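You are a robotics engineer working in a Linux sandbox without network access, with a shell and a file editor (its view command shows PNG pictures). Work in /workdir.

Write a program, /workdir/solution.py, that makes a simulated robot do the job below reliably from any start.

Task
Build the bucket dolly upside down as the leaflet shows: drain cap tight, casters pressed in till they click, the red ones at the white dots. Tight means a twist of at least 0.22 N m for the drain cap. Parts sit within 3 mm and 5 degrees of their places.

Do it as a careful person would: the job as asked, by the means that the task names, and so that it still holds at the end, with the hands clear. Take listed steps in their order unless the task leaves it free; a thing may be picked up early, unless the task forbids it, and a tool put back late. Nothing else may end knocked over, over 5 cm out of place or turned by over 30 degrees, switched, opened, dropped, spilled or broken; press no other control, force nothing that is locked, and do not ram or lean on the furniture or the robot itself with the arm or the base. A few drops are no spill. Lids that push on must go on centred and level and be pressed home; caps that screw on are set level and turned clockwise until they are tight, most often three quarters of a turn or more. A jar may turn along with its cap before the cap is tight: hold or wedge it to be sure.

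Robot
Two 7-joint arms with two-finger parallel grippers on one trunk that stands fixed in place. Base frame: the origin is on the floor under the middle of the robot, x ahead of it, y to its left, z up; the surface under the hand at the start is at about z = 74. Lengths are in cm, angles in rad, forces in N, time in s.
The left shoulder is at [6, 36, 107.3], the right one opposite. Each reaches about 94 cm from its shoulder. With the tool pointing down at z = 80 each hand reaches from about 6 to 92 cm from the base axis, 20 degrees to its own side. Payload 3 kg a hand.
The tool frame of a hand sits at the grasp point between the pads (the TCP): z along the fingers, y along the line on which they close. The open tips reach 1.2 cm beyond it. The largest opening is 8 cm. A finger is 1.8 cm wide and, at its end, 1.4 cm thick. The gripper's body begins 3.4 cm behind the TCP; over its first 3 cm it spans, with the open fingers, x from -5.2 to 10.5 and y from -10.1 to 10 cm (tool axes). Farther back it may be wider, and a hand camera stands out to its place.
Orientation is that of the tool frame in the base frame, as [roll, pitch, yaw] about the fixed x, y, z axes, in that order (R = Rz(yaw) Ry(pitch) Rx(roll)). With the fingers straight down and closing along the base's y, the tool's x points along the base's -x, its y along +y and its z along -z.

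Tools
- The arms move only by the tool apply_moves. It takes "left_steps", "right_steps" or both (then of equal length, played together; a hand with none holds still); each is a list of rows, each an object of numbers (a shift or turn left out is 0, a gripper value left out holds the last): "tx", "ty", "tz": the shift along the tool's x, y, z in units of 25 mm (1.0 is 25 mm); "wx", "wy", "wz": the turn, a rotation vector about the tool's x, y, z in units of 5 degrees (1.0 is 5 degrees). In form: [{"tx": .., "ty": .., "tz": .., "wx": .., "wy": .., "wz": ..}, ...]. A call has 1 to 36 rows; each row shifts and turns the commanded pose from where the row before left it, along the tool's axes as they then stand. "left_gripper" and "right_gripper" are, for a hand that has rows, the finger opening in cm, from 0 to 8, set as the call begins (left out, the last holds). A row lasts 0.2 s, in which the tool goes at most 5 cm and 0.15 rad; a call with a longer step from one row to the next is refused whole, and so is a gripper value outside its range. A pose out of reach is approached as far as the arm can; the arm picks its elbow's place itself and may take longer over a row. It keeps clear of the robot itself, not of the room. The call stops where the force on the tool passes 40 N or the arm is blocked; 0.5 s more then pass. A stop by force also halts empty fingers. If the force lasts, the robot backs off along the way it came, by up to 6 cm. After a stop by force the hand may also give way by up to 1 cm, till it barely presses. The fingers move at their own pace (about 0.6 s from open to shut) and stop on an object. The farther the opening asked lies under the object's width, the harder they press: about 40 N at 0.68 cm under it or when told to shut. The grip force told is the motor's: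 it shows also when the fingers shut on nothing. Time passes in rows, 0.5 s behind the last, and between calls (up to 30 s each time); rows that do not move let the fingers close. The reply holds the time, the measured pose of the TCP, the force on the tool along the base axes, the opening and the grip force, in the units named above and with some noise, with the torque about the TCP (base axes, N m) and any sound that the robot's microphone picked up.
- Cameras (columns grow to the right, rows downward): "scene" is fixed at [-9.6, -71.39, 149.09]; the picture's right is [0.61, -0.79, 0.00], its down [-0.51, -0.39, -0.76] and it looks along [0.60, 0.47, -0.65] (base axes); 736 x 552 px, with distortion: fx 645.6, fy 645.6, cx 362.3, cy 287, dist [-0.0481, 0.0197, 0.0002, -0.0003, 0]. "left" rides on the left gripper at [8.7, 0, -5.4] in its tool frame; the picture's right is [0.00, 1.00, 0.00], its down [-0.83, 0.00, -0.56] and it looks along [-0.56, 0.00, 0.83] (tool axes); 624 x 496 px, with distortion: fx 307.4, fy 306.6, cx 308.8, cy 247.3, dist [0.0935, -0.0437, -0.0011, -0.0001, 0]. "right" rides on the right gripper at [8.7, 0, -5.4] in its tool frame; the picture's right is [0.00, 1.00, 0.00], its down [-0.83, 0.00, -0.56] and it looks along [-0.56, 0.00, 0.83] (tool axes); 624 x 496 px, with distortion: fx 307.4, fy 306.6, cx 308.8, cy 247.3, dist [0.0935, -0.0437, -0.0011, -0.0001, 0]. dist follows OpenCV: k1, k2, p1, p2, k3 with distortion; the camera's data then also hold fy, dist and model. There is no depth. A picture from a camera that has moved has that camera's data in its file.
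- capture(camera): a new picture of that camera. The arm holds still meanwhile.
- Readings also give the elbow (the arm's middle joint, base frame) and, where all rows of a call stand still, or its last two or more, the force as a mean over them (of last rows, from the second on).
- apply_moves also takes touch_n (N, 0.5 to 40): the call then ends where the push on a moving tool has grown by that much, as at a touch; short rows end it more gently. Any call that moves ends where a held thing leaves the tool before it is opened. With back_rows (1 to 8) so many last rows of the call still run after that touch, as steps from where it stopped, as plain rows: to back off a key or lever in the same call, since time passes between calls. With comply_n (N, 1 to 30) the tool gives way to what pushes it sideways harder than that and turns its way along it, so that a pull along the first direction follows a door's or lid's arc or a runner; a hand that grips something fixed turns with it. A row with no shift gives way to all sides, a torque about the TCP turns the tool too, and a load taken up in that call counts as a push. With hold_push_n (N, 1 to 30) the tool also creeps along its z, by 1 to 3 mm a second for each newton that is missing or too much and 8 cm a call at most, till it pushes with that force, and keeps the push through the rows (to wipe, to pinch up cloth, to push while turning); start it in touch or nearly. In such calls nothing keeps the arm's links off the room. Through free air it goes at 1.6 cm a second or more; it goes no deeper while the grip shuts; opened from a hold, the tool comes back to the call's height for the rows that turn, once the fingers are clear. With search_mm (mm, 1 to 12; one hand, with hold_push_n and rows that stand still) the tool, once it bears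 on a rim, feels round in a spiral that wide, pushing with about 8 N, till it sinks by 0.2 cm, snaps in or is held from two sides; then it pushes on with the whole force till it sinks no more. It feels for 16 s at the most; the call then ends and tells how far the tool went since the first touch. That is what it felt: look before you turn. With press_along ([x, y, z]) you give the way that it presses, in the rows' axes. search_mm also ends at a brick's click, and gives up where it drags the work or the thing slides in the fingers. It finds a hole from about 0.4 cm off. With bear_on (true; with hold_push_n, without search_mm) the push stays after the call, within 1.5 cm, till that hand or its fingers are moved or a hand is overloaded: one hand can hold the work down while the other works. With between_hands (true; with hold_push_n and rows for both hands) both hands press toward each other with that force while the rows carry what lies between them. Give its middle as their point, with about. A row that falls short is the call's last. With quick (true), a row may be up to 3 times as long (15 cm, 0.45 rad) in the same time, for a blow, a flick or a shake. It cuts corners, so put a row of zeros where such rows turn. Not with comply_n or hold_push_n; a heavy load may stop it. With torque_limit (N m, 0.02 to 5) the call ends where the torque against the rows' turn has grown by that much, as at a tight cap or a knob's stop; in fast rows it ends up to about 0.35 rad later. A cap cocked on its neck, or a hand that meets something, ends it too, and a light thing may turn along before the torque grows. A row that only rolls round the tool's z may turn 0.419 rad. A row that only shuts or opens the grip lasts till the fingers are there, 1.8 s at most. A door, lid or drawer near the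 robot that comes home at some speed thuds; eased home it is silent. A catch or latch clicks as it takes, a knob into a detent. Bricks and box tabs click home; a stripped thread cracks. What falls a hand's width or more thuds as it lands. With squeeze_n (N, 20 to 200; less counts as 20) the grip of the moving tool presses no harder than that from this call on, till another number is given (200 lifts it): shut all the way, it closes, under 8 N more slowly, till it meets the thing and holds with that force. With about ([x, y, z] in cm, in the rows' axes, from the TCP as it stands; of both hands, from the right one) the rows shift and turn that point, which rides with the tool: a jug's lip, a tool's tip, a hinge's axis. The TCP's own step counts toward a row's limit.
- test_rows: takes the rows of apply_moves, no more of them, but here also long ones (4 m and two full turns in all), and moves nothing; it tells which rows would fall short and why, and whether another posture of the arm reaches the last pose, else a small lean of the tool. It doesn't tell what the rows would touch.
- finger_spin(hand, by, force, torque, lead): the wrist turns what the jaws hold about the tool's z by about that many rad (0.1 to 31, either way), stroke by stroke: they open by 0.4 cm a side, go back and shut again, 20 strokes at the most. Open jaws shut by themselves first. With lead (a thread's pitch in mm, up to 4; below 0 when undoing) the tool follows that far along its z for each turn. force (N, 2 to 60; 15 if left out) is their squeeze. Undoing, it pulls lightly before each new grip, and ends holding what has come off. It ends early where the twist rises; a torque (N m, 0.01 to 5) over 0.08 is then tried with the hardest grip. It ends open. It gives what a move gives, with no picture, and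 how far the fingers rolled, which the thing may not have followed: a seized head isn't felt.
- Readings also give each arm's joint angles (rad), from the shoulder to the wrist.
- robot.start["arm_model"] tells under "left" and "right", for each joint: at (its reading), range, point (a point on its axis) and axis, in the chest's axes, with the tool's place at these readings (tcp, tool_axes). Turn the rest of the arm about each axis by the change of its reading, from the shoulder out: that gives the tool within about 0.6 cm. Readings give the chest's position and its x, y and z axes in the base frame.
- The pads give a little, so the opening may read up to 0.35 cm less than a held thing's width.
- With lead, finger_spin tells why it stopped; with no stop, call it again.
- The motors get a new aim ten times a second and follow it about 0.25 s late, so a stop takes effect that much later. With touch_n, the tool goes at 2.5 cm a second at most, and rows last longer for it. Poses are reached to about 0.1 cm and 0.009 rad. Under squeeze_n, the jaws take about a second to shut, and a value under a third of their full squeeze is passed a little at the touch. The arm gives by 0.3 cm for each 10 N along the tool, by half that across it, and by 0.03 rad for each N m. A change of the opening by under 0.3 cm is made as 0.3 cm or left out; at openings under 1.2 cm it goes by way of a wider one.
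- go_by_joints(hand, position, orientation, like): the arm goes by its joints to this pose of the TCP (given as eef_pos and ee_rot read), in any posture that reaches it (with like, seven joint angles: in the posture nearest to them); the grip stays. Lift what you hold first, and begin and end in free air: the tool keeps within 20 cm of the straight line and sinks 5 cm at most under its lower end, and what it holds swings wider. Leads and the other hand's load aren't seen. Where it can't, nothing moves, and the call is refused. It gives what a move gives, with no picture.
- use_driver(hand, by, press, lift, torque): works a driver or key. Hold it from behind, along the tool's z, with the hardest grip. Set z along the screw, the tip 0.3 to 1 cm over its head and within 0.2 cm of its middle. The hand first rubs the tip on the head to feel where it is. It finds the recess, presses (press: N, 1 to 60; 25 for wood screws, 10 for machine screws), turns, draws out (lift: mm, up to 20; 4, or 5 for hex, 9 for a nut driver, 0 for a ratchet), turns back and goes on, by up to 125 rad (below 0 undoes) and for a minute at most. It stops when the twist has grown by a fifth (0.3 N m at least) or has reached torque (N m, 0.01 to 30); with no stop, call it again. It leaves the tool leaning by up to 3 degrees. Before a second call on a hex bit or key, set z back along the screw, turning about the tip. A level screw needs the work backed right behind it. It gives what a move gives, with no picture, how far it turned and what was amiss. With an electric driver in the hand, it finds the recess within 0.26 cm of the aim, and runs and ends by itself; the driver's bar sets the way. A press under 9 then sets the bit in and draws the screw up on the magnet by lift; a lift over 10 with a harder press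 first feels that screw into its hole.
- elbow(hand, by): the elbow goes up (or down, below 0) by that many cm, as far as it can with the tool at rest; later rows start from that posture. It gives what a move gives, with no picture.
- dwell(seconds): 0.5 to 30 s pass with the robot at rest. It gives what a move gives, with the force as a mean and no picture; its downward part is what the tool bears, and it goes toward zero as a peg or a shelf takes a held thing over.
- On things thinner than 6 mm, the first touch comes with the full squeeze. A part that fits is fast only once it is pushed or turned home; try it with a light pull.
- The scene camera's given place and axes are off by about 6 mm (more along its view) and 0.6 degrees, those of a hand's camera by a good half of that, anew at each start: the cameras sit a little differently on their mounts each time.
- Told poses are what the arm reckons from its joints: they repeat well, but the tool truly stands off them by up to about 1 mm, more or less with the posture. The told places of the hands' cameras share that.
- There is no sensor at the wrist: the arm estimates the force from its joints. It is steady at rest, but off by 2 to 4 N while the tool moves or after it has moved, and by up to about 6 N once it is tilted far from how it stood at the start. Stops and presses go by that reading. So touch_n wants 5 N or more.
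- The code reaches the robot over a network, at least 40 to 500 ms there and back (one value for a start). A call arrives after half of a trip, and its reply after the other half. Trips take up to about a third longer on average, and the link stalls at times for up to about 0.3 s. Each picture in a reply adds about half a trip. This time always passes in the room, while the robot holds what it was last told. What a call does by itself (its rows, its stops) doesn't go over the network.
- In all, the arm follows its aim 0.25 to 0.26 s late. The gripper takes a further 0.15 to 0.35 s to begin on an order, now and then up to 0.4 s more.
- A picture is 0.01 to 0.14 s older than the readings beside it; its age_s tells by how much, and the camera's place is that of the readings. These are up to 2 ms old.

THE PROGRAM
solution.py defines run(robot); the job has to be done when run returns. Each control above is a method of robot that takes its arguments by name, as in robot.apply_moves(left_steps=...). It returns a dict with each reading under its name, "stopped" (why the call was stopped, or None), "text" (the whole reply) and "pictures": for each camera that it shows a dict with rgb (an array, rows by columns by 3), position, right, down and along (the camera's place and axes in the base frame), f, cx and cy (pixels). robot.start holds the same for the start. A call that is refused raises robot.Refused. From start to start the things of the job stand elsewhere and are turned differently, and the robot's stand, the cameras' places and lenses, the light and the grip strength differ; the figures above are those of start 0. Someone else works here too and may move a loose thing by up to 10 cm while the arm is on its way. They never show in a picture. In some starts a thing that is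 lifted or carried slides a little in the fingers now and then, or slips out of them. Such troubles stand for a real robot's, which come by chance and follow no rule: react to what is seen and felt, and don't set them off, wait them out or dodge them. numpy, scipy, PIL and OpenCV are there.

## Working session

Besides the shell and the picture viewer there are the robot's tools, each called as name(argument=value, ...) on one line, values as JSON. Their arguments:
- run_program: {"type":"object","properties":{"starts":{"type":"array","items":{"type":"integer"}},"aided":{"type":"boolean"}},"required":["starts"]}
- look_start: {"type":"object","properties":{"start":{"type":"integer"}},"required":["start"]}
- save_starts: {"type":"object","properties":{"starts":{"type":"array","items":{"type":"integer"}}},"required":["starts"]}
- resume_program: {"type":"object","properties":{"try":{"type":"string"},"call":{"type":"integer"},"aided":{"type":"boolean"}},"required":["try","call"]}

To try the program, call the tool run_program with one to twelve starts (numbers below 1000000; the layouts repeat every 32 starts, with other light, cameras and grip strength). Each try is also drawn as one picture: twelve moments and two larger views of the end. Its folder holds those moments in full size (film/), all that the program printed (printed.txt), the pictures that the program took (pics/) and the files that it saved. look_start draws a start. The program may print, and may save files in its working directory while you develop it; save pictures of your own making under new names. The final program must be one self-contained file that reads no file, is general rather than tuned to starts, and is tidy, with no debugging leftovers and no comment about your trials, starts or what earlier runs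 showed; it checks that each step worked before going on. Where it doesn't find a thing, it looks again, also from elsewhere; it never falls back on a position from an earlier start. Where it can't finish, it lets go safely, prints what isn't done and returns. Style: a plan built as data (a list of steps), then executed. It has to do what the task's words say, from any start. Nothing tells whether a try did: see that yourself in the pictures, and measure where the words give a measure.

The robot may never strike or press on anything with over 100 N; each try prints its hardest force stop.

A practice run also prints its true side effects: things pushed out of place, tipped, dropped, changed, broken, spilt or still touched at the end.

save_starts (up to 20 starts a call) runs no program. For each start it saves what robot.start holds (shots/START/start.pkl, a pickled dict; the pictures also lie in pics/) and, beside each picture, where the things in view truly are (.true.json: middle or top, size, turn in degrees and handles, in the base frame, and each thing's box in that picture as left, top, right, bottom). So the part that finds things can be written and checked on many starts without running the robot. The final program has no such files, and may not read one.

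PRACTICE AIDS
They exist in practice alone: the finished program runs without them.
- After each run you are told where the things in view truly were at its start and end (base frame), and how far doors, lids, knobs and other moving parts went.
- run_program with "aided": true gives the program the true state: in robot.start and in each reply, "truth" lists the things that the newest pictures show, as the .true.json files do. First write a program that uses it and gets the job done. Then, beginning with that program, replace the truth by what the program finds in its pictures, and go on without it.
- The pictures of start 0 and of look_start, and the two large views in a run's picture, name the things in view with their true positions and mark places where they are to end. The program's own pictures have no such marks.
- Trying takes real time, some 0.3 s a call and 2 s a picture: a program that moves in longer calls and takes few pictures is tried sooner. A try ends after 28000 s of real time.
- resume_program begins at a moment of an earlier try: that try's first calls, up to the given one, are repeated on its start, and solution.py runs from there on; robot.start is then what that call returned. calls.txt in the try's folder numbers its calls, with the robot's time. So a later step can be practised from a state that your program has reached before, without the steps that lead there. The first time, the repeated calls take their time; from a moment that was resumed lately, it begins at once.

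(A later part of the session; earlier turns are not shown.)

```bash
cd /workdir && cat src/c_vision.py src/e_robot.py
```

```text
# ------------------------------------------------------------------ pictures

# For each material the ramps (0, 1, 1, 0) of its log brightness, red over green and green over blue,
# all against the table's.
ANY, GREY = (-9, -8, 8, 9), (-0.14, -0.07, 0.07, 0.14)
STUFFS = {
    "green": (ANY, (-9, -8, -0.4, -0.2), ANY),
    "wood": (ANY, (0.1, 0.18, 0.36, 0.46), (0.12, 0.24, 0.6, 0.8)),
    "red": (ANY, (0.4, 0.7, 8, 9), (-0.6, -0.4, 0.15, 0.3)),
    "orange": (ANY, (0.33, 0.48, 8, 9), (0.12, 0.3, 8, 9)),
    "yellow": (ANY, (-0.05, 0.05, 0.35, 0.5), (0.6, 0.85, 8, 9)),
    "black": ((-9, -8, -0.95, -0.5), (-0.3, -0.1, 0.15, 0.5), (-0.3, -0.15, 0.1, 0.25)),
    "white": ((-0.25, 0.2, 8, 9), GREY, GREY),
    "steel": ((-2, -1.2, -0.3, 0.1), GREY, GREY),
    "tyre": ((-1.2, -0.8, -0.1, 0.15), (-0.14, -0.07, 0.04, 0.12), (-0.2, -0.12, -0.04, -0.005)),
    "paper": ((-0.4, -0.1, 8, 9), (-0.01, 0.015, 0.07, 0.12), (-0.01, 0.02, 0.1, 0.16)),
}


class View:
    """A hand camera's picture, undistorted, with its edge maps and the fingers masked."""

    def __init__(self, picture, hand, tool, opening, correction, table, neutral=None):
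        self.hand, self.tool = hand, tool
        self.told = pose(picture["position"], Rotation.from_matrix(
            np.stack([picture["right"], picture["down"], picture["along"]], 1)).as_matrix())
        self.focal = np.array([picture["f"], picture.get("fy", picture["f"])], float)
        self.centre = np.array([picture["cx"], picture["cy"]], float)
        self.correct(correction)
        K = np.array([[self.focal[0], 0, self.centre[0]], [0, self.focal[1], self.centre[1]], [0, 0, 1]])
        height, width = picture["rgb"].shape[:2]
        maps = cv2.initUndistortRectifyMap(K, np.array(picture.get("dist", np.zeros(5)), float), None, K,
                                           (width, height), cv2.CV_32FC1)
        self.rgb = cv2.remap(np.asarray(picture["rgb"], np.float32), *maps, cv2.INTER_CUBIC,
                             borderMode=cv2.BORDER_REPLICATE).clip(0, 255)
        self.clear = ((maps[0] > 3) & (maps[0] < width - 4) & (maps[1] > 3) & (maps[1] < height - 4)).astype(np.uint8)
        self.clear[:3] = self.clear[-3:] = self.clear[:, :3] = self.clear[:, -3:] = 0
        self.fingers = finger_model(opening)
        self.clear &= 1 - self.cover(self.fingers, tool, 5)
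        self.smooth = cv2.GaussianBlur(self.rgb, (0, 0), 0.7)
        self.du, self.dv = (cv2.Scharr(self.smooth, -1, *d, scale=1 / 32) for d in ((1, 0), (0, 1)))
        self.noise = max(0.7, float(np.median(np.linalg.norm(self.du[::3, ::3], axis=2))))
        r, g, b = np.moveaxis(np.log(self.smooth + 4), 2, 0)
        self.tones = np.stack([(r + g + b) / 3, r - g, g - b], -1)
        self.neutral = self.table_tone(table, neutral)
        self.tones -= self.neutral
        self.grains, self.stuffs = {}, {}

    def table_tone(self, table, otherwise):
        """The bare table's tone, against which colours are told."""
        spots = np.stack(np.meshgrid(np.arange(42, 84.0), np.arange(-55, 45.0), [table]), -1).reshape(-1, 3)
        tones = sample(self.tones, self.pixels(spots[self.shows(spots)]))
        tones = tones[(tones[:, 0] > 4.2) & (np.abs(tones[:, 1:]).max(1) < 0.16)]
        if otherwise is not None and len(tones) < 500:
            return otherwise
        return np.median(tones if len(tones) else self.tones.reshape(-1, 3), 0)

    def stuff(self, name):
        """How much each pixel looks like a material, from 0 to 1."""
        if name not in self.stuffs:
            tones = cv2.GaussianBlur(self.tones, (0, 0), 1.2) if name in ("tyre", "paper") else self.tones
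            self.stuffs[name] = self.clear * np.prod(
                [np.interp(tones[..., i], ramp, (0, 1, 1, 0)) for i, ramp in enumerate(STUFFS[name])], 0).astype(np.float32)
        return self.stuffs[name]

    def correct(self, correction):
        self.camera = self.told @ correction
        self.eye = self.camera[:3, 3]

    def local(self, points):
        return (np.asarray(points, float) - self.eye) @ self.camera[:3, :3]

    def pixels(self, points):
        p = self.local(points)
        return p[..., :2] / np.maximum(p[..., 2:], 0.5) * self.focal + self.centre

    def scale(self, point):
        """Pixels per cm at a point."""
        return self.focal[0] / max(self.local(point)[2], 0.5)

    def rays(self, pixels):
        flat = (np.asarray(pixels, float) - self.centre) / self.focal
        return unit(np.concatenate([flat, np.ones(flat.shape[:-1] + (1,))], -1) @ self.camera[:3, :3].T)

    def at_height(self, pixels, height):
        way = self.rays(pixels)
        return self.eye + way * (height - self.eye[2]) / np.minimum(way[..., 2:], -0.05)

    def cover(self, model, T, grow=0):
        """A mask of the pixels that the hulls of a model's solids take."""
        mask = np.zeros(self.rgb.shape[:2], np.uint8)
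        for solid in model.solids:
            corners = self.pixels(apply(T @ solid.frame, solid.hull())).clip(-5000, 5000)
            cv2.fillConvexPoly(mask, cv2.convexHull(np.round(corners).astype(np.int32)), 1)
        return cv2.dilate(mask, np.ones((2 * grow + 1,) * 2, np.uint8))

    def shows(self, points, mask=None):
        return sample(self.clear if mask is None else mask, self.pixels(points), cv2.INTER_NEAREST) > 0

    def grain(self, blur):
        """The edges' directions as doubled angles, about 1 long on a sharp edge and 0 where there is none."""
        if blur not in self.grains:
            if blur:
                self.grains[blur] = cv2.GaussianBlur(self.grain(0), (0, 0), blur) * np.hypot(1, blur / 1.2)
            else:
                du, dv = (d - 0.8 * cv2.GaussianBlur(d, (0, 0), 3) for d in (self.du, self.dv))
                uu, vv, uv = (np.einsum("ijk,ijk->ij", a, b) for a, b in ((du, du), (dv, dv), (du, dv)))
                level = uu + vv + 0.5 * cv2.GaussianBlur(uu + vv, (0, 0), 2.5) + (2.5 * self.noise) ** 2
                self.grains[0] = np.stack([uu - vv, 2 * uv], -1) * (1.3 * self.clear / level)[..., None].astype(np.float32)
        return self.grains[blur]


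def sample(image, pixels, how=cv2.INTER_LINEAR):
    """An image's values at pixels of any shape, 0 outside it."""
    flat = np.asarray(pixels, np.float32).reshape(-1, 2)
    padded = np.zeros((-(-(len(flat) + 1) // 256) * 256, 2), np.float32)
    padded[:len(flat)] = flat.clip(-9999, 9999)
    values = cv2.remap(image, padded.reshape(-1, 256, 2), None, how).reshape((len(padded),) + image.shape[2:])
    return values[:len(flat)].reshape(np.shape(pixels)[:-1] + image.shape[2:])


# ------------------------------------------------------------------ fitting models to edges

def seen_edges(model, T, view, others=()):
    """The model's edge points that the view can show: places, pixels, normals in the picture, weights."""
    points, tangents, weights = model.outline(apply(inverse(T), view.eye))
    points, tangents = apply(T, points), tangents @ T[:3, :3].T
    keep = view.shows(points) | (model is PADS)
    for other, where in others:
        back = inverse(where)
        keep[keep] = ~other.hides(apply(back, points[keep]), apply(back, view.eye))
    points, tangents = points[keep], tangents[keep]
    pixels = view.pixels(points)
    along = view.pixels(points + 0.01 * tangents) - pixels
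    stretch = np.linalg.norm(along, axis=1) / 0.01 / view.focal[0] * view.local(points)[:, 2]
    along = unit(along)
    return points, pixels, np.stack([-along[:, 1], along[:, 0]], 1), weights[keep] * np.minimum(stretch, 1)


def edge_offsets(model, T, view, reach, others=()):
    """For each edge point: its place, the pixels to the nearest strong edge, their change per cm, a weight."""
    points, pixels, normals, weights = seen_edges(model, T, view, others)
    steps = np.arange(-reach - 1, reach + 1.01, 0.5)
    line = pixels[:, None] + steps[None, :, None] * normals[:, None]
    du, dv = sample(view.du, line), sample(view.dv, line)
    nu, nv = normals[:, 0, None, None], normals[:, 1, None, None]
    across, lengthwise = np.linalg.norm(du * nu + dv * nv, axis=2), np.linalg.norm(dv * nu - du * nv, axis=2)
    before, here, after = across[:, :-2], across[:, 1:-1], across[:, 2:]
    peaks = (here >= before) & (here > after) & (lengthwise[:, 1:-1] < 0.6 * here) & (here > 1.5 * view.noise)
    merit = peaks * np.sqrt(here) * np.exp(-0.5 * (steps[1:-1] / (0.6 * reach)) ** 2)
    pick = np.arange(len(points)), merit.argmax(1)
    offsets = steps[1:-1][pick[1]] + 0.25 * (after - before)[pick] / np.maximum((2 * here - before - after)[pick], 1e-6)
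    weights = weights * peaks[pick] * here[pick] / (here[pick] + 5 * view.noise)
    p = view.local(points)
    slope = normals * view.focal / p[:, 2:]
    slope = np.c_[slope, -np.sum(slope * p[:, :2], 1) / p[:, 2]] @ view.camera[:3, :3].T
    return points, np.where(weights > 0, offsets, 0), slope, weights


def robust(offsets, reach):
    return 1 / (1 + (offsets / max(0.6, 0.35 * reach)) ** 2) ** 2


def solve_edges(rows, offsets, weights, reach, stiffness, drift):
    """Robust least squares for a step; stiffness pulls the total (drift + step) back to zero."""
    step = np.zeros(rows.shape[1])
    for _ in range(4):
        w = 0.25 * weights * robust(offsets - rows @ step, reach)
        step = np.linalg.solve((rows.T * w) @ rows + np.diag(stiffness + 1e-3), (rows.T * w) @ offsets - stiffness * drift)
    return step


def stepped(T, step, pivot):
    R = turn(step[3:])
    return pose(pivot + R @ (T[:3, 3] - pivot) + step[:3], R @ T[:3, :3])


FREE = (3, 3, 3, 0.5, 0.5, 0.5)
LEVEL = (3, 3, 0.5, 1e-4, 1e-4, 0.5)
SEATED = (3, 3, 0.01, 1e-4, 1e-4, 0.5)


def fit(model, T, views, spread=FREE, reaches=(5, 3, 2, 1.5), others=(), axes=np.eye(3)):
    """Moves a pose till the model's edges lie on the pictures' edges.

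    The spread is how far it may be off: three shifts along the axes and three turns about them.
    """
    stiffness, drift = 1 / np.array(spread, float) ** 2, np.zeros(6)
    for reach in reaches:
        points, offsets, slopes, weights = (np.concatenate(column) for column in zip(
            *(edge_offsets(model, T, view, reach, others) for view in views)))
        pivot = apply(T, model.middle)
        rows = np.c_[slopes @ axes, np.cross(points - pivot, slopes) @ axes]
        step = solve_edges(rows, offsets, weights, reach, stiffness, drift)
        T, drift = stepped(T, np.r_[axes @ step[:3], axes @ step[3:]], pivot), drift + step
    return T


def support(model, T, views, others=()):
    """How well the pictures' edges bear out a pose, from 0 to about 1; edges of one direction alone count little."""
    hit, whole = np.zeros((2, 2, 2))
    for view in views:
        _, pixels, normals, weights = seen_edges(model, T, view, others)
        merits = np.sum(sample(view.grain(0), pixels) * doubled(normals), 1)
        normals = unit(np.c_[normals, np.zeros(len(normals))] @ view.camera[:2, :3].T)
        hit += (normals.T * weights * merits) @ normals
        whole += (normals.T * weights) @ normals
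    weak, strong = np.sort(np.linalg.eigvals(np.linalg.solve(whole + 5 * np.eye(2), hit)).real)
    return 0.7 * weak + 0.3 * strong


def doubled(normals):
    return np.stack([normals[..., 0] ** 2 - normals[..., 1] ** 2, 2 * normals[..., 0] * normals[..., 1]], -1)


def calibrate(model, poses, views, correction):
    """Fits a level thing's pose together with the error of the camera's mount; gives both.

    It begins from the poses at which each view by itself shows the thing.
    """
    stiffness = 1 / np.array(SEATED + (0.3, 0.3, 0.3, 0.006, 0.006, 0.006)) ** 2
    T, drift = poses[0], np.r_[np.zeros(6), correction[:3, 3], turn_vector(correction[:3, :3])]
    for reach in (20, 5, 4, 3, 2, 1.5, 1.5):
        pivot, found = apply(T, model.middle), []
        for view, own_pose in zip(views, poses):
            view.correct(correction)
            seen, offsets, slopes, weights = edge_offsets(model, own_pose, view, min(reach, 5))
            points = apply(T @ inverse(own_pose), seen)
            own = -slopes @ view.camera[:3, :3]
            found.append((np.c_[slopes, np.cross(points - pivot, slopes), own, np.cross(view.local(points), own)],
                          offsets + np.sum(slopes * (seen - points), 1), weights))
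        step = solve_edges(*(np.concatenate(column) for column in zip(*found)), reach, stiffness, drift)
        T, drift = stepped(T, step[:6], pivot), drift + step
        poses, correction = [T] * len(views), correction @ pose(step[6:9], turn(step[9:]))
    for view in views:
        view.correct(correction)
    return T, correction


def finger_offset(views):
    """Where the calibrated views, taken with open fingers, show these to be in the tool's frame."""
    shift = np.zeros(3)
    for reach in (8, 8, 5, 3, 2, 1.5):
        found = [edge_offsets(PADS, view.tool @ pose(shift), view, reach) for view in views]
        slopes = np.concatenate([edges[2] @ view.tool[:3, :3] for edges, view in zip(found, views)])
        offsets, weights = (np.concatenate([edges[i] for edges in found]) for i in (1, 3))
        shift = shift + solve_edges(slopes, offsets, weights, reach, np.full(3, 25.0), shift)
    return pose(shift)


# ------------------------------------------------------------------ the arms

class Mishap(Exception):
    """Something did not go as planned."""


class Arm:
    """One arm with its gripper and camera."""

    def __init__(self, cell, side):
        self.cell, self.side = cell, side
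        self.sign = 1 if side == "left" else -1
        self.shoulder = np.array([6, 36 * self.sign, 107.3])
        self.correction, self.offset = pose(), pose()  # how the camera and the fingers stand off their told places
        self.neutral = None
        self.failures = []  # tool poses at which something went wrong, with the cost of trying them again
        self.load, self.inside = None, None  # the thing in the hand, and its pose in the tool's frame

    def read(self, name):
        return self.cell.readings[f"{self.side}_{name}"]

    @property
    def told(self):
        return pose(self.read("eef_pos"), Rotation.from_euler("xyz", self.read("ee_rot")).as_matrix())

    @property
    def tool(self):
        return self.told @ self.offset

    @property
    def wound(self):
        """Whether the upper arm has drifted round, toward the ends of its joints."""
        _, pitch, twist = self.read("joint angles")[:3]
        return abs(twist) > 1.5 and abs(pitch) > 0.45

    @property
    def opening(self):
        return float(self.read("gripper_width"))

    @property
    def force(self):
        return np.array(self.read("ft_force"), float)

    @property
    def torque(self):
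        """What holds against a clockwise turn about the vertical."""
        return float(self.read("moment")[2])

    @property
    def held(self):
        """The pose of the load."""
        return self.tool @ self.inside

    def posture(self, T):
        """With the elbow up: the shoulder's distance from the wrist, the wrist's bend and the tool's roll."""
        along, reach = T[..., :3, 2], T[..., :3, 3] - self.shoulder
        forearm = unit(reach * (1, 1, 0))
        for _ in range(4):
            out = unit(forearm - np.sum(forearm * along, -1, keepdims=True) * along)
            wrist = reach - 20.7 * along - 8.8 * out
            stretch = np.linalg.norm(wrist, axis=-1)
            corner = np.arccos(np.clip((stretch ** 2 + 39.27 ** 2 - 32.66 ** 2) / (2 * stretch * 39.27), -1, 1))
            slope = (np.arcsin(wrist[..., 2] / stretch) - corner - 0.211)[..., None]
            forearm = unit(wrist * (1, 1, 0)) * np.cos(slope) + np.sin(slope) * Z
        bend = np.arccos(np.sum(forearm * along, -1)) * np.sign(np.sum(out * unit(reach * (1, 1, 0)), -1) + 2 * out[..., 2] + 0.5)
        roll = self.sign * np.arctan2(-np.sum(out * T[..., :3, 1], -1), -np.sum(out * T[..., :3, 0], -1))
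        return stretch, bend, np.where(roll > 2.356, roll - 2 * np.pi, roll)

    def strain(self, tools):
        """A cost for each tool pose that grows toward the ends of the arm's reach."""
        stretch, bend, roll = self.posture(tools)
        slack = np.min([(71.7 - stretch) / 3, (stretch - 23.5) / 4, (bend - 0.25) / 0.3, (2.9 - bend) / 0.3,
                        (roll + 3.5) / 0.4, (1.93 - roll) / 0.4], 0)
        return np.where(slack > 0, 3 * (1 - slack).clip(0) ** 3 + 0.002 * stretch + 0.01 * np.abs(roll), np.inf)

    def charges(self, tools):
        """A cost for each tool pose that is over or near one at which something went wrong."""
        costs = np.zeros(len(tools))
        for failed, charge in self.failures:
            costs[(np.linalg.norm((tools - failed)[:, :3, 3] * (1, 1, 0.4), axis=1) < 2.5)
                  & (np.linalg.norm((tools - failed)[:, :3, :3], axis=(1, 2)) < 0.5)] += charge
        return costs

    def sweep(self, start, goal, step=4.5):
        """Poses on a straight way from one to another, rolling the way round that the wrist allows."""
        leans = [turn_vector(aligning(-Z, T[:3, 2])) for T in (start, goal)]
        yaws = [turn_vector(turn(-lean) @ T[:3, :3] @ DOWN)[2] for lean, T in zip(leans, (start, goal))]
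        rolled = self.sign * (self.posture(goal)[2] - self.posture(start)[2])
        spin = yaws[1] - yaws[0]
        spin -= 2 * np.pi * np.round((spin - rolled) / (2 * np.pi))
        shift = goal[:3, 3] - start[:3, 3]
        count = int(max(1, np.ceil(np.linalg.norm(shift) / step), np.ceil((abs(spin) + np.linalg.norm(leans[1] - leans[0])) / 0.135)))
        return [pose(start[:3, 3] + f * shift, turn(leans[0] + f * (leans[1] - leans[0])) @ turn((yaws[0] + f * spin) * Z) @ DOWN)
                for f in np.arange(1, count + 1) / count]

    def rows(self, path, step):
        """The rows that lead in straight lines through the poses of a path."""
        rows, here = [], self.told
        for goal in np.array(path) @ inverse(self.offset):
            shift, spin = goal[:3, 3] - here[:3, 3], turn_vector(here[:3, :3].T @ goal[:3, :3])
            count = int(max(1, np.ceil(np.linalg.norm(shift) / step), np.ceil(np.linalg.norm(spin) / min(0.14, 0.1 * step))))
            for i in range(count):
                local = (here[:3, :3] @ turn(spin * i / count)).T @ shift / count
                values = np.r_[local / 2.5, np.degrees(spin / count) / 5]
                rows.append(dict(zip(("tx", "ty", "tz", "wx", "wy", "wz"), map(float, values))))
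            here = goal
        return rows

    def play(self, rows, opening=None, **options):
        """Plays rows; tells why they were stopped, if they were."""
        if opening is not None:
            options[f"{self.side}_gripper"] = float(np.clip(opening, 0, 8))
        for i in range(0, len(rows), 36):
            if self.cell.call("apply_moves", **{f"{self.side}_steps": rows[i:i + 36]}, **options)["stopped"]:
                break
        return self.cell.readings["stopped"]

    def move(self, *path, step=4.5, **options):
        return self.play(self.rows(path, step), **options)

    def miss(self, goal):
        return float(np.linalg.norm(self.tool[:3, 3] - goal[:3, 3]))

    def settle(self, goal, within=0.06):
        """Creeps up on a pose close by."""
        for _ in range(4):
            off = (goal - self.tool)[:3, 3]
            if np.linalg.norm(off * (1, 1, 0.4)) < within:
                break
            self.move(shifted(goal, -0.35 * off), step=1.0)

    def grip(self, opening, squeeze=200):
        self.play([{}], opening, squeeze_n=squeeze)

    def look(self):
        picture = self.cell.call("capture", camera=self.side)["pictures"][self.side]
        view = View(picture, self.side, self.tool, self.opening, self.correction, self.cell.table, self.neutral)
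        self.neutral = view.neutral
        return view
```

```bash
cd /workdir && cat src/d_search.py
```

```text
# ------------------------------------------------------------------ finding things

AREA = ((31, 100), (-76, 66))  # the spans of x and y in which things are sought
SURE, DOUBTFUL = 0.45, 0.25  # ratings of a fit


def sphere(count):
    z = 1 - (2 * np.arange(count) + 1) / count
    a = np.arange(count) * np.pi * (3 - 5 ** 0.5)
    return np.stack([np.sqrt(1 - z * z) * np.cos(a), np.sqrt(1 - z * z) * np.sin(a), z], 1)


def spins(count):
    return turn(np.arange(count)[:, None] * 2 * np.pi / count * Z)


def attitudes(ups, turns):
    """Orientations in which each of these directions of a thing points up, turned about the vertical."""
    return np.concatenate([spins(turns) @ aligning(unit(up), Z) for up in ups])


def lattice(area, step, height=0.0):
    return np.stack(np.meshgrid(np.arange(*area[0], step), np.arange(*area[1], step), [height], indexing="ij"), -1)[:, :, 0]


class Kind:
    """A sort of thing: its shape, the colour by which it is spotted, and how it may lie."""

    SIGHTS = sphere(160)

    def __init__(self, name, model, stuff, anchor, blob, usual, upset=None, detail=56):
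        self.name, self.model, self.stuff, self.detail = name, model, stuff, detail
        self.anchor, self.blob = np.array(anchor, float), blob  # middle and radius of the coloured patch
        self.usual, self.upset = usual, usual if upset is None else upset  # orientations; those after a fall

    @cached_property
    def sketches(self):
        """For each direction of sight, a fixed number of visible edge points and coloured points."""
        model, rows = self.model, []
        patch = np.vstack([apply(s.frame, s.surface(1.5 * model.spacing)) for s in model.solids if s.stuff == self.stuff])
        for sight in self.SIGHTS:
            eye = model.middle + sight * (25 + 2 * model.radius)
            points, tangents, weights = model.outline(eye, 1.3)
            weights = weights * np.linalg.norm(np.cross(tangents, sight), axis=1)
            picks = np.searchsorted(np.cumsum(weights) / weights.sum(), (np.arange(self.detail) + 0.5) / self.detail)
            shown = patch[~model.hides(patch, eye)]
            shown = shown if len(shown) else patch
            rows.append((points[picks], tangents[picks], shown[np.random.default_rng(0).integers(len(shown), size=16)]))
        return [np.array(column, np.float32) for column in zip(*rows)]

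    @cached_property
    def skin(self):
        return self.model.surface(0.14)

    def rises(self, orientations):
        """How high the anchor lies over the floor in these orientations."""
        return (orientations[:, 2] @ (self.anchor - self.model.points).T).max(1)

    def scores(self, R, p, views, stride):
        """Rates many poses at once (rotations, places of the anchor), so many cm apart, by edges and colour."""
        totals = np.zeros((3, len(R)))
        for view in views:
            depth = np.maximum(view.local(p)[:, 2:], 1)
            inside = np.flatnonzero((np.abs(view.pixels(p) - view.centre) < view.centre + view.focal * self.model.radius / depth).all(1))
            for i in range(0, len(inside), 4000):
                some = inside[i:i + 4000]
                pixels = 0.45 * stride * view.focal[0] / np.median(depth[some])
                totals[:, some] += self.evidence(R[some], p[some], view, min((1, 2, 4, 8), key=lambda b: abs(np.log(b / pixels))))
        return (totals[0] + 0.4 * totals[1]) / (totals[2] + 0.4)

    def evidence(self, R, p, view, blur):
        points, tangents, patches = self.sketches
        origin = p - R @ self.anchor
        sight = ((np.einsum("nij,ni->nj", R, view.eye - origin) - self.model.middle) @ self.SIGHTS.T).argmax(1)
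        Rt = (R.transpose(0, 2, 1) @ view.camera[:3, :3]).astype(np.float32)
        shift = view.local(origin).astype(np.float32)[:, None]
        focal, centre = view.focal.astype(np.float32), view.centre.astype(np.float32)
        q, t, c = points[sight] @ Rt + shift, tangents[sight] @ Rt, patches[sight] @ Rt + shift
        flat = q[..., :2] / np.maximum(q[..., 2:], 1)
        du, dv = t[..., 0] - flat[..., 0] * t[..., 2], t[..., 1] - flat[..., 1] * t[..., 2]
        pixels = flat * focal + centre
        grain = sample(view.grain(blur), pixels)
        edges = (grain[..., 0] * (dv * dv - du * du) - 2 * grain[..., 1] * du * dv) / (du * du + dv * dv + 1e-6)
        colour = sample(view.stuff(self.stuff), c[..., :2] / np.maximum(c[..., 2:], 1) * focal + centre)
        return edges.mean(1), colour.mean(1), sample(view.clear, pixels[:, ::4], cv2.INTER_NEAREST).mean(1)

    def colour(self, T, views):
        shares = []
        for view in views:
            sight = np.argmax(self.SIGHTS @ (apply(inverse(T), view.eye) - self.model.middle))
            points = apply(T, self.sketches[2][sight])
            shares += list(sample(view.stuff(self.stuff), view.pixels(points[view.shows(points)])))
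        return float(np.mean(shares)) if shares else 0.0


@dataclass(eq=False)
class Thing:
    kind: Kind
    T: np.ndarray
    rating: float = 1.0
    berth: object = None  # its place in the base, once it is set in
    home: bool = False  # mounted for good

    @property
    def middle(self):
        return apply(self.T, self.kind.model.middle)

    @property
    def solid(self):
        return self.kind.model, self.T

    @property
    def points(self):
        return apply(self.T, self.kind.model.points)

    def distance(self, points):
        return self.kind.model.distance(apply(inverse(self.T), points))

    def clashes(self, other):
        """Whether the two cannot both be where they are taken to be."""
        apart = self.middle - other.middle
        if np.linalg.norm(apart) > self.kind.model.radius + other.kind.model.radius:
            return False
        if other.kind in FLOORS:
            return np.mean(other.distance(self.points) < 0.1) > 0.7
        return np.hypot(apart[0], apart[1]) < 1.6 or np.mean(other.distance(self.points) < 0.1) > 0.3


def best_views(views, point, count):
    """The views that show a point largest, with its surroundings in the clear."""
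    ring = np.vstack([point, point + 2.0 * around(8)])
    merits = [view.shows(ring).mean() ** 3 * view.scale(point) * unit(view.eye - point)[2] for view in views]
    return [views[i] for i in np.argsort(merits)[::-1][:count] if merits[i] > 0.15 * max(merits)]


def screens(things, point):
    """The solids that may hide something at a point."""
    return [thing.solid for thing in things if np.linalg.norm(thing.middle - point) < thing.kind.model.radius + 9]


def rated(kind, T, views, others=()):
    return Thing(kind, T, support(kind.model, T, views, others) * (0.4 + 0.6 * min(1.0, kind.colour(T, views) / 0.5)))


def peaks(scores, apart, count):
    found = np.argwhere((scores == ndimage.maximum_filter(scores, int(apart) | 1)) & (scores > 0.02))
    return sorted(map(tuple, found), key=lambda ij: -scores[ij])[:count]


def colour_spots(kind, views, heights, known, count, area=AREA):
    """Places where the views agree on a patch of the kind's colour that no known thing explains."""
    step, layers = 0.5, []
    grid = lattice(area, step)
    free = [view.clear & (1 - sum((view.cover(*thing.solid) for thing in known if thing.kind not in FLOORS),
                                  0 * view.clear).clip(0, 1)) for view in views]
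    for height in heights:
        votes, seen = np.zeros((2,) + grid.shape[:2], np.float32)
        for view, mask in zip(views, free):
            pixels = view.pixels(grid + height * Z)
            weight = sample(mask, pixels, cv2.INTER_NEAREST) * np.maximum(unit(view.eye - grid - height * Z)[..., 2], 0) ** 2
            votes += weight * sample(view.stuff(kind.stuff), pixels)
            seen += weight
        inner, outer = (cv2.GaussianBlur(votes, (0, 0), k * kind.blob / step)
                        / (cv2.GaussianBlur(seen, (0, 0), k * kind.blob / step) + 0.3) for k in (0.55, 1.5))
        layers.append(inner - 0.9 * outer)
    levels = np.argmax(layers, 0)
    return [grid[ij] + heights[levels[ij]] * Z for ij in peaks(np.max(layers, 0), 1.6 * kind.blob / step, count)]


def shape_spots(kind, views, orientations, floors, count, area, step):
    """The best scoring poses on a lattice; floors gives the heights under its points."""
    grid = lattice(area, step)
    p = grid.reshape(-1, 3)
    p = p + floors(p)[:, None] * Z
    rises = kind.rises(orientations)
    scores = np.array([kind.scores(np.tile(R, (len(p), 1, 1)), p + rise * Z, views, step).reshape(grid.shape[:2])
                       for R, rise in zip(orientations, rises)])
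    best, p = scores.argmax(0), p.reshape(grid.shape)
    return [pose(p[ij] + rises[best[ij]] * Z - orientations[best[ij]] @ kind.anchor, orientations[best[ij]])
            for ij in peaks(scores.max(0), 5, count)]


def climb(kind, R, p, views, stride, spread, keeps, others=(), axes=np.eye(3)):
    """Narrows many rough poses down to the best fitting one."""
    rng = np.random.default_rng(0)
    lever = 1.8 / kind.model.radius * np.ones(3)
    scores = kind.scores(R, p, views, stride)
    for keep in keeps:
        best = np.argsort(-scores)[:keep]
        stride = max(0.6 * stride, 0.06)
        noise = rng.normal(size=(len(best), 40, 6)) * (np.arange(40) > 0)[:, None]
        noise = (noise * np.minimum(0.7 * stride * np.r_[1, 1, 1, lever], 0.4 * np.array(spread))).reshape(-1, 6)
        R = turn(noise[:, 3:] @ axes.T) @ np.repeat(R[best], 40, 0)
        p = np.repeat(p[best], 40, 0) + noise[:, :3] @ axes.T
        scores = kind.scores(R, p, views, stride).reshape(-1, 40)
        best = scores.argmax(1) + 40 * np.arange(len(scores))
        R, p, scores = R[best], p[best], scores.ravel()[best]
    tried = []
    for i in np.argsort(-scores):
        if len(tried) < 3 and all(np.linalg.norm(R[i] - R[j]) + 0.5 * np.linalg.norm(p[i] - p[j]) > 0.25 for j in tried):
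            tried.append(i)
    fitted = [fit(kind.model, pose(p[i] - R[i] @ kind.anchor, R[i]), views, spread, (4, 3, 2, 1.5), others, axes) for i in tried]
    return max((rated(kind, T, views, others) for T in fitted), key=lambda thing: thing.rating)


def search(kind, spot, views, floors, orientations, others=()):
    """The best fitting pose of a kind with its anchor near a spot, resting on one of the floors."""
    span = 0.6 * kind.blob + 0.3
    steps = np.linspace(-span, span, int(np.clip(np.sqrt(20000 / len(orientations)), 5, 15)))
    offsets = np.stack(np.meshgrid(steps, steps, floors), -1).reshape(-1, 3) + spot * (1, 1, 0)
    p = (offsets[None] + kind.rises(orientations)[:, None, None] * Z).reshape(-1, 3)
    spread = FREE if np.ptp(orientations[:, 2, 2]) > 0.01 else LEVEL
    keeps = (160, 80, 30, 12) if len(orientations) > 100 else (26, 13, 5, 3)
    return climb(kind, np.repeat(orientations, len(offsets), 0), p, views, steps[1] - steps[0], spread, keeps, others)


def refine(kind, T, views, spread, others=(), axes=np.eye(3)):
    """The best fitting pose within about the spread of a given one."""
    steps = np.random.default_rng(0).normal(size=(1200, 6)) * spread
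    stride = max(0.15, 0.4 * max(spread[:3]))
    far = climb(kind, turn(steps[:, 3:] @ axes.T) @ T[:3, :3], apply(T, kind.anchor) + steps[:, :3] @ axes.T, views,
                stride, spread, (24, 12, 6, 4), others, axes)
    near = rated(kind, fit(kind.model, T, views, spread, (6, 4, 3, 2, 1.5), others, axes), views, others)
    return far if far.rating > near.rating + 0.02 else near


def floor_heights(points, known, table):
    """The height of the rack, the base or else the table under each point."""
    heights = np.full(len(points), table)
    for thing in known:
        if thing.kind in FLOORS:
            top = apply(thing.T, thing.kind.anchor)[2]
            heights[thing.distance(points * (1, 1, 0) + (top - 0.5) * Z) < 0] = top
    return heights


def holes(kind, known):
    """The poses in which the racks take a thing of this kind."""
    return [rack.T @ pose(hole) for rack in known for hole in HOLES.get((rack.kind, kind), ())]


def rested(thing, views, known, table):
    """A fitted thing, set down on the floor or in the hole that it is nearly on, and level where it nearly is."""
    kind, T = thing.kind, thing.T
    if kind in RINGS and T[2, 2] < 0:
        T = T @ pose(2 * kind.model.middle[2] * Z, turn(np.pi * X))
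    up = T[:3, 1 if kind in CASTERS else 2]
    level = abs(up[2]) > 0.98
    if level:
        T = stepped(T, np.r_[0, 0, 0, turn_vector(aligning(up, np.sign(up[2]) * Z))], apply(T, kind.model.middle))
    points = apply(T, kind.model.points)
    floors = [hole[2, 3] for hole in holes(kind, known) if np.linalg.norm((hole - T)[:2, 3]) < 0.8 and T[2, 2] > 0.9]
    gap = min((points[:, 2].min() - floor for floor in floors or floor_heights(points[::9], known, table)), key=abs)
    if abs(gap) > 0.8:
        return thing
    ray = sum(unit(view.eye - thing.middle) for view in views)
    others = screens([other for other in known if other is not thing], thing.middle)
    T = fit(kind.model, shifted(T, -gap * ray / ray[2]), views, SEATED if level else (1, 1, 0.05, 0.05, 0.05, 0.3), (4, 3, 2, 1.5), others)
    found = rated(kind, T, views, others)
    return found if found.rating > thing.rating - (0.06 if gap > -0.3 else 0.15) else thing


def candidates(kind, views, known, table, wanted, upset, area):
    """Fits of a kind, wherever there is a sign of one."""
    orientations = kind.upset if upset else kind.usual
    for hole in holes(kind, known):
        spot = apply(hole, kind.anchor * Z)
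        if best_views(views, spot, 3):
            R = spins(60 if kind.anchor[0] else 1)
            yield climb(kind, R, hole[:3, 3] + R @ kind.anchor, best_views(views, spot, 3), 0.35, LOOSE, (8, 4, 3), screens(known, spot))
    if kind.blob < 2:
        spots = [apply(T, kind.anchor) for T in shape_spots(
            kind, views, orientations, lambda p: floor_heights(p, known, table), 3 * wanted + 12, area, 0.5 if upset else 0.35)]
    else:
        heights = table + np.array((1.5, 4, 6.5) if kind.anchor[2] > 5 else (kind.anchor[2], kind.anchor[2] + 3))
        spots = colour_spots(kind, views, heights, known, 2 * wanted + (12 if kind is K_GREY else 3), area)
    for spot in spots:
        if best_views(views, spot, 3):
            floors = np.unique(floor_heights(spot + np.vstack([0 * Z, 2 * around(6)]), known, table))
            chosen = best_views(views, spot, 3)
            yield rested(search(kind, spot, chosen, floors, orientations, screens(known, spot)), chosen, known, table)


def find_all(kind, views, known, table, wanted, upset=False, area=AREA):
    """Up to so many things of a kind that are not among the known ones, the surest first."""
    kept = []
    for thing in sorted(candidates(kind, views, known, table, wanted, upset, area), key=lambda t: -t.rating):
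        if thing.rating > DOUBTFUL and not any(thing.clashes(other) for other in known + kept):
            kept.append(thing)
    return kept[:wanted]


LOOSE = (0.15, 0.15, 0.15, 0.04, 0.04, 0.3)  # the spread of a thing that stands in a hole
UPRIGHT = np.eye(3)[None]
TOPPLED = np.concatenate([attitudes([Z, -Z], 1), attitudes([X + 0.12 * Z], 24)])
CASTER_UPS = unit([Y, -Y, X - 0.13 * Z, -X - 0.18 * Z, -X + 0.62 * Z])
TUMBLED = np.concatenate([attitudes(CASTER_UPS, 36),
                          attitudes([up for up in sphere(60) if -0.6 < up[2] < 0.7], 18)])
TIPPED = np.concatenate([UPRIGHT, attitudes([X + 4 * Z, X + 1.8 * Z, X + Z, X], 16)])

K_BASE = Kind("base", BASE, "green", PLATE * Z, 12, spins(180)[:36])
K_CASTER_RACK = Kind("caster rack", CASTER_RACK, "wood", 2.8 * Z, 9, spins(72)[:36])
K_SLEEVE_RACK = Kind("sleeve rack", SLEEVE_RACK, "wood", 2.0 * Z, 8, spins(72)[:36])
K_LEAFLET = Kind("leaflet", LEAFLET, "paper", LEAFLET.middle, 14, turn(np.linspace(-0.45, 0.45, 23)[:, None] * Z), detail=120)
K_STRAINER = Kind("strainer", STRAINER, "steel", 2.0 * Z, 1.2, UPRIGHT, TOPPLED)
K_GASKET = Kind("gasket", GASKET, "orange", 0.4 * Z, 2.6, UPRIGHT, TIPPED)
K_CAP = Kind("drain cap", CAP, "yellow", 2.2 * Z, 2.2, spins(36)[:18], attitudes([Z, -Z, X, Y, X + Y, X - Y, X - Z], 24))
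K_BUMPER = Kind("bumper", BUMPER, "black", 0.9 * Z, 3.2, UPRIGHT, TIPPED)
K_SLEEVE = Kind("sleeve", SLEEVE, "white", 2.7 * Z, 1.2, UPRIGHT, TOPPLED)
K_RED = Kind("red caster", RED_CASTER, "red", WHEEL, 2.3, TUMBLED)
K_GREY = Kind("grey caster", GREY_CASTER, "tyre", WHEEL, 2.3, TUMBLED)

FLOORS = (K_BASE, K_CASTER_RACK, K_SLEEVE_RACK)
CASTERS, RINGS = (K_RED, K_GREY), (K_GASKET, K_BUMPER)
ROUND = RINGS + (K_STRAINER, K_SLEEVE)
HOLES = {(K_CASTER_RACK, K_RED): CASTER_HOLES, (K_CASTER_RACK, K_GREY): CASTER_HOLES, (K_SLEEVE_RACK, K_SLEEVE): SLEEVE_HOLES}
```

```bash
cd /workdir && cat src/f_planning.py
```

```text
# ------------------------------------------------------------------ room to move

def thinned(points, step):
    return points[np.unique(np.round(points / step), axis=0, return_index=True)[1]]


def jaw_points(points):
    """Points of the shut fingers, each with the share of the opening by which it moves along y."""
    side = np.sign(points[:, 1])
    return np.c_[points - 0.5 * side[:, None] * Y, 0.5 * side]


FINGER_SKIN = finger_model(1.0).surface(0.45)
TIPS = jaw_points(thinned(FINGER_SKIN[FINGER_SKIN[:, 2] > -0.5], 0.3))
LINKS = jaw_points(thinned(FINGER_SKIN[FINGER_SKIN[:, 2] <= -0.5], 0.6))
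HAND_SKIN = HAND.surface(1.1)
HAND_SKIN = HAND_SKIN[HAND.distance(HAND_SKIN) > -0.05]
BODY = np.vstack([HAND_SKIN[HAND_SKIN[:, 2] > -5], thinned(HAND_SKIN[HAND_SKIN[:, 2] <= -5], 2.0)])
WALL, SIDES = 104, (-74, 68)  # the hands keep before the wall, and high outside of the work's span of y


class Relief:
    """The heights of the table and of the things on it, as seen from above."""

    CELL, CORNER, SHAPE = 0.2, np.array([0, -110]), (640, 1100)
    MARGINS = (0.2, 0.45, 0.9, 1.6)

    def __init__(self, things, table):
        heights = np.full(self.SHAPE, table, np.float32)
        points = np.vstack([table * Z] + [apply(thing.T, thing.kind.skin) for thing in things])
        points = points[np.argsort(points[:, 2])]
        i, j = np.round((points[:, :2] - self.CORNER) / self.CELL).astype(int).clip(0, np.array(self.SHAPE) - 1).T
        heights[i, j] = np.maximum(points[:, 2], table)
        x, y = (self.CORNER[k] + self.CELL * np.arange(self.SHAPE[k]) for k in (0, 1))
        heights[:, (y < SIDES[0]) | (y > SIDES[1])] = table + 8
        heights[x > WALL] = table + 100
        sizes = [2 * round(margin / self.CELL) + 1 for margin in self.MARGINS]
        self.grown = np.stack([cv2.dilate(heights, cv2.getStructuringElement(cv2.MORPH_ELLIPSE, (n, n))) for n in sizes], -1)

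    def lifts(self, poses, points, openings=0.0):
        """For each pose and each margin, how far it has to rise for the points to clear everything."""
        spread = poses[:, :3, 1:2] * np.broadcast_to(openings, len(poses))[:, None, None]
        maps = np.concatenate([poses[:, :3, :3], spread, poses[:, :3, 3:]], 2)
        maps[:, :2, 4] -= self.CORNER
        maps[:, :2] /= self.CELL
        points = np.c_[points, np.zeros((len(points), 4 - points.shape[1])), np.ones(len(points))].T.astype(np.float32)
        found = [np.zeros((0, len(self.MARGINS)))]
        for i in range(0, len(poses), 500):
            x, y, z = (maps[i:i + 500, k].astype(np.float32) @ points for k in range(3))
            heights = cv2.remap(self.grown, y, x, cv2.INTER_NEAREST, borderMode=cv2.BORDER_REPLICATE)
            found.append(np.stack([(heights[..., k] - z).max(1) for k in range(len(self.MARGINS))], 1))
        return np.vstack(found)

    def lift(self, T, points, margin, opening=0.0):
        return float(self.lifts(T[None], points, opening)[0, self.MARGINS.index(margin)])


def raised(poses, by):
    poses = np.array(poses)
    poses[..., 2, 3] += by
    return poses


# ------------------------------------------------------------------ grasps

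GRASP = np.dtype([("tool", float, (4, 4)),  # in the thing's frame
                  ("width", float), ("wide", float),  # the opening on the thing, and on the way to it
                  ("cost", float),
                  ("exact", bool),  # holds the thing well enough to fit it
                  ("straight", bool)])  # from above, so that it may be pressed or screwed on
FLIP = pose(R=turn(np.pi * Z))


def grasp_rows(tool, width, cost, exact, straight, plays=(0.65, 0.35)):
    """One grasp with the hand either way round, with ample and with scant play."""
    return [(tool @ flip, width, width + 2 * play, cost + 1.2 * (play < plays[0]), exact, straight)
            for flip in (pose(), FLIP) for play in plays if width + 2 * play < 8]


def pinch(skin, point, closing, lean, depth):
    """The tool's pose and opening for a grasp near a point of a rigid thing; None if it would not hold."""
    along = turn(closing * lean) @ unit(closing[2] * closing - Z if abs(closing[2]) < 0.99 else X)
    tool = pose(point - depth * along, np.stack([np.cross(closing, along), closing, along], 1))
    x, y, z = apply(inverse(tool), skin).T
    off = np.maximum(np.abs(x) - 0.9, np.abs(z - PAD) - 0.87)  # how far outside the pads' outline
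    firm, touched, passed = y[off < -0.25], y[off < 0], y[(np.abs(x) < 1.05) & (z < 1.3)]
    if len(firm) < 8 or z[np.abs(x) < 2.6].min() < -2.9:
        return None
    low, high = touched.min(), touched.max()
    if max(high - firm.max(), firm.min() - low) > 0.13 or max(passed.max() - high, low - passed.min()) > 0.16:
        return None
    contacts = [np.c_[x, z][(off < 0) & (np.abs(y - side) < 0.08)] for side in (low, high)]
    if np.any((contacts[0].min(0) - contacts[1].max(0) > 0.2 * (high - low)) | (contacts[1].min(0) - contacts[0].max(0) > 0.2 * (high - low))):
        return None
    return tool @ pose((low + high) / 2 * Y), high - low


def pinches(model, points, closings, leans, depths, cost, exact=True):
    skin, rows = thinned(model.surface(0.12), 0.12), []
    for point, closing, lean, depth in itertools.product(points, closings, leans, depths):
        found = pinch(skin, np.array(point, float), unit(closing), lean, depth)
        if found:
            rows += grasp_rows(*found, cost + 0.6 * abs(depth - depths[0]), exact, cost == 0 and abs(lean) < 0.01)
    return rows


def peg_grasps(model, head, foot):
    leans = np.arange(-15, 17) * np.pi / 16
    return (pinches(model, [head * Z], [Y], leans[leans >= 0], (0.68, 0.9), 0)
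            + pinches(model, [foot * Z], [Y], leans[leans > 1], (0.5,), 1.0))


def ring_grasps(outer, inner, height, gap):
    """Soft rings are taken by their wall, with the fingertips a gap over their foot."""
    rows = []
    pad = np.stack(np.meshgrid(np.linspace(-0.9, 0.9, 19), [0], np.linspace(-0.6, 1.15, 19)), -1).reshape(-1, 3)
    for lean in np.arange(-4, 5) * 0.2:
        R = turn(lean * Y) @ DOWN
        points = pad @ R.T
        rise = gap - points[:, 2].min()
        within = points[points[:, 2] + rise < height, 0]
        bore = np.sqrt(inner ** 2 - (np.ptp(within) / 2) ** 2)
        rows += grasp_rows(pose((-(within.min() + within.max()) / 2, (outer + bore) / 2, rise), R), outer - bore,
                           0, abs(lean) < 0.3, lean == 0)
    return rows


def caster_grasps(model):
    """Across the axle or the wheel to fit it; anywhere else to get it out of a tight place."""
    leans = np.arange(-11, 13) * np.pi / 12
    spine = [WHEEL, WHEEL + 1.3 * X, WHEEL - 1.3 * X, (0.8, 0, 5.2), (0.5, 0, 3.8), (0, 0, 2.75), (0, 0, 1.2)]
    across = [turn(slant * Y) @ turn(tilt * Z) @ X for slant in np.arange(12) * np.pi / 12 for tilt in (0, -0.2, 0.2)]
    flat = leans[np.abs(np.abs(leans) - np.pi / 2) < 0.8]
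    return (pinches(model, [WHEEL], [Y], leans, (0.2,), 0) + pinches(model, [WHEEL], [X], leans, (0.45,), 0.5)
            + pinches(model, spine, [Y], leans, (0.45, 1.5, 2.3), 1.5, False)
            + pinches(model, spine[:1] + spine[3:], across, flat, (0.45, 1.2), 1.5, False))


@cache
def grasps_of(kind):
    makers = {K_STRAINER: lambda: peg_grasps(STRAINER, 2.0, 0.5), K_SLEEVE: lambda: peg_grasps(SLEEVE, 2.62, 0.9),
              K_CAP: lambda: peg_grasps(CAP, 1.92, 0.9),
              K_GASKET: lambda: ring_grasps(2.2, 1.66, 0.8, 0.3), K_BUMPER: lambda: ring_grasps(2.7, 1.8, 1.6, 0.75),
              K_RED: lambda: caster_grasps(RED_CASTER), K_GREY: lambda: caster_grasps(GREY_CASTER)}
    return np.array(makers[kind](), GRASP).view(np.recarray)


# ------------------------------------------------------------------ choosing a move

HOVER = 9.0  # the hand comes in this far over a grasp
HANDLING = 5.0  # the cost of setting a thing down on the way
TURNS = np.array([pose(R=R) for R in spins(24)])
# How far over its seat a thing may be let go.
FALLS = {K_STRAINER: 0.9, K_SLEEVE: 1.1, K_CAP: 0.1, K_GASKET: 3.5, K_BUMPER: 2.5, K_RED: 1.0, K_GREY: 1.0}


@dataclass
class Berth:
    """A place for a thing: its pose in the frame of the base or a rack, or else on the table."""
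    local: np.ndarray
    host: Thing = None

    @property
    def T(self):
        return self.local if self.host is None else self.host.T @ self.local


@dataclass
class Move:
    """One hand takes a thing with a grasp and sets it down in a berth."""
    cost: float
    arm: Arm
    thing: Thing
    grasp: np.ndarray  # the tool in the thing's frame
    width: float
    wide: float
    exact: bool
    straight: bool
    berth: Berth
    goal: np.ndarray  # the tool in the berth's frame


def stance_costs(arm, tools, narrow, wide, relief, fall=0.0):
    """The drawbacks of tool poses by reach and room; the fingertips may have to stop up to a fall short."""
    costs = np.full(len(tools), np.inf)
    lean = np.arccos(np.clip(-tools[:, 2, 2], -1, 1))
    ok = np.flatnonzero((lean < 1.0) & (np.abs(tools[:, 2, 1]) < 0.7))
    cost = 1.5 * lean[ok] + 2.5 * lean[ok] ** 2 + 6 * tools[ok, 2, 1] ** 2 + arm.strain(tools[ok]) + arm.strain(raised(tools[ok], HOVER))
    ok, cost = ok[cost < np.inf], cost[cost < np.inf]
    tips = np.maximum(relief.lifts(tools[ok], TIPS, wide[ok]), relief.lifts(tools[ok], TIPS, narrow[ok]))
    short = tips[:, 0].clip(0) if fall else np.zeros(len(ok))
    cost += np.where(tips[:, 0] > fall, np.inf, 0.5 * short) if fall else np.where(tips > -0.1, (np.inf, 2, 0.6, 0.15), 0).sum(1)
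    for points, gap, charges in ((LINKS, 0.2, (np.inf, 1.5, 0.4, 0.1)), (BODY, 0.3, (np.inf, 4, 1.5, 0.5))):
        ok, cost, short = (values[cost < np.inf] for values in (ok, cost, short))
        cost += np.where(relief.lifts(raised(tools[ok], short), points, wide[ok]) > -gap, charges, 0).sum(1)
    costs[ok] = cost + arm.charges(tools[ok])
    return costs


class Planner:
    """Chooses the next move for one thing: straight to its seat, or by way of rests on the table or a rack."""

    SLANTS = np.array([0 * X, 0.2 * Y, -0.2 * Y, 0.4 * Y, -0.4 * Y, 0.25 * X, -0.25 * X])  # to let a thing tip into a rest

    def __init__(self, cell, thing, foreseen=()):
        self.cell, self.thing, self.kind = cell, thing, thing.kind
        self.others = [other for other in cell.things if other is not thing]
        self.relief = Relief(self.others + list(foreseen), cell.table)
        self.turns = TURNS[:1] if self.kind in CASTERS else TURNS  # those that make no difference to the thing
        self.grasps = grasps_of(self.kind)
        take, tools = self.options(thing.T, self.turns)
        take += self.grasps.cost + (np.inf if self.is_covered() else 0)
        kept = self.grasps.exact | (take.min(0) < np.sort(take.min(0))[:60][-1])
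        self.grasps, self.take, self.take_tools = self.grasps[kept], take[:, kept], tools[:, kept]

    def is_covered(self):
        """Whether another loose thing lies on this one."""
        return any(other.middle[2] > self.thing.middle[2] + 0.8 and other.T[2, 2] < 0.95
                   and other.distance(self.thing.points).min() < 0.3
                   for other in self.others if other in self.cell.loose)

    def options(self, T, turns, fall=0.0, charges=0.0, slants=SLANTS[:1]):
        """For each arm and grasp: the least cost of holding the thing at T, and the tool in the thing's frame."""
        g = self.grasps
        local = np.concatenate([turns[:, None] @ g.tool @ pose(R=turn(slant)) for slant in slants])
        charges = np.concatenate([np.broadcast_to(charges + 8 * np.linalg.norm(slant), len(turns)) for slant in slants])
        tools, narrow, wide = (T @ local).reshape(-1, 4, 4), np.tile(g.width, len(local)), np.tile(g.wide, len(local))
        costs = np.array([stance_costs(arm, tools, narrow, wide, self.relief, fall).reshape(len(local), -1)
                          for arm in self.cell.arms]) + charges[:, None]
        return costs.min(1), local[costs.argmin(1), np.arange(len(g))]

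    def seat_options(self, seat, straight):
        """A caster should end in the yaw of its seat; one that is set in otherwise has to be taken once more."""
        again = 0.5 * HANDLING * (self.kind in CASTERS)
        turns = TURNS[:1] if straight and again else TURNS
        costs, tools = self.options(seat.T, turns, FALLS[self.kind], again * (np.arange(len(turns)) > 0))
        return costs + np.select([self.grasps.straight, self.grasps.exact & (not straight)], [0, again], np.inf), tools

    def rests(self, apart):
        """Free places where the thing may be set down on the way, in attitudes in which it stays."""
        model, up, found = self.kind.model, self.thing.T[2, :3], []
        if self.kind in CASTERS:
            lying = attitudes([max(CASTER_UPS, key=up.dot)], 12)
        else:
            lying = np.concatenate([UPRIGHT, attitudes([X + 0.12 * Z], 8)]) if up[2] < 0.7 and self.kind not in RINGS else UPRIGHT
        for spot in self.cell.free_spots(self.relief, self.thing.middle, apart):
            found += [Berth(pose(spot - R @ model.middle * (1, 1, 0) - (model.points @ R[2]).min() * Z, R)) for R in lying]
        for rack in self.others if self.kind in CASTERS else ():
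            berths = (Berth(pose(hole, R), rack) for hole in HOLES.get((rack.kind, self.kind), ()) for R in spins(12))
            found += [berth for berth in berths if np.linalg.norm(berth.T[:2, 3] - self.thing.middle[:2]) > apart
                      and self.relief.lift(berth.T, model.points[model.points[:, 2] > STEM + 0.2], 0.9) < 0]
        return found

    def best(self, onward, berths, goals):
        i = np.unravel_index((self.take + onward).argmin(), onward.shape)
        grasp = self.grasps[i[1]]
        return Move(self.take[i] + onward[i], self.cell.arms[i[0]], self.thing, self.take_tools[i], grasp.width, grasp.wide,
                    grasp.exact, grasp.straight, berths[i], goals[i])

    def direct(self, seat, straight=False):
        onward, goals = self.seat_options(seat, straight or self.kind is K_CAP)
        return self.best(onward, np.full(onward.shape, seat), goals)

    def roundabout(self, seat, aside=0.0):
        """The first of up to four moves to the seat; with aside, it ends in a rest at least so far away."""
        onward, goals = self.seat_options(seat, self.kind is K_CAP)
        berths, rests = np.full(onward.shape, seat), self.rests(aside)
        if not rests or self.take.min() == np.inf:
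            return self.best(onward + (np.inf if aside else 0), berths, goals)
        takes = puts = [self.options(rest.T, self.turns) for rest in rests]
        if max(rest.T[2, :3] @ self.thing.T[2, :3] for rest in rests) < 0.99 or self.thing.T[2, 2] < 0.7 and self.kind not in CASTERS:
            puts = [self.options(raised(rest.T, 0.3), self.turns, slants=self.SLANTS) if rest.host is None else both
                    for rest, both in zip(rests, takes)]
        rough = np.where(self.grasps.exact, 0, np.inf)
        take = np.array([costs for costs, _ in takes]) + self.grasps.cost + rough
        put = np.array([costs + (0 if rest.host is None else 1.5 + rough) for (costs, _), rest in zip(puts, rests)])
        for _ in range(3):
            via = put + (take + onward).min((1, 2))[:, None, None] + HANDLING
            better = via.min(0) < (np.inf if aside else onward)
            for i in map(tuple, np.argwhere(better)):
                r = via.argmin(0)[i]
                berths[i], goals[i] = rests[r], puts[r][1][i]
            onward = np.minimum(onward, via.min(0))
        return self.best(via.min(0) if aside else onward, berths, goals)
```

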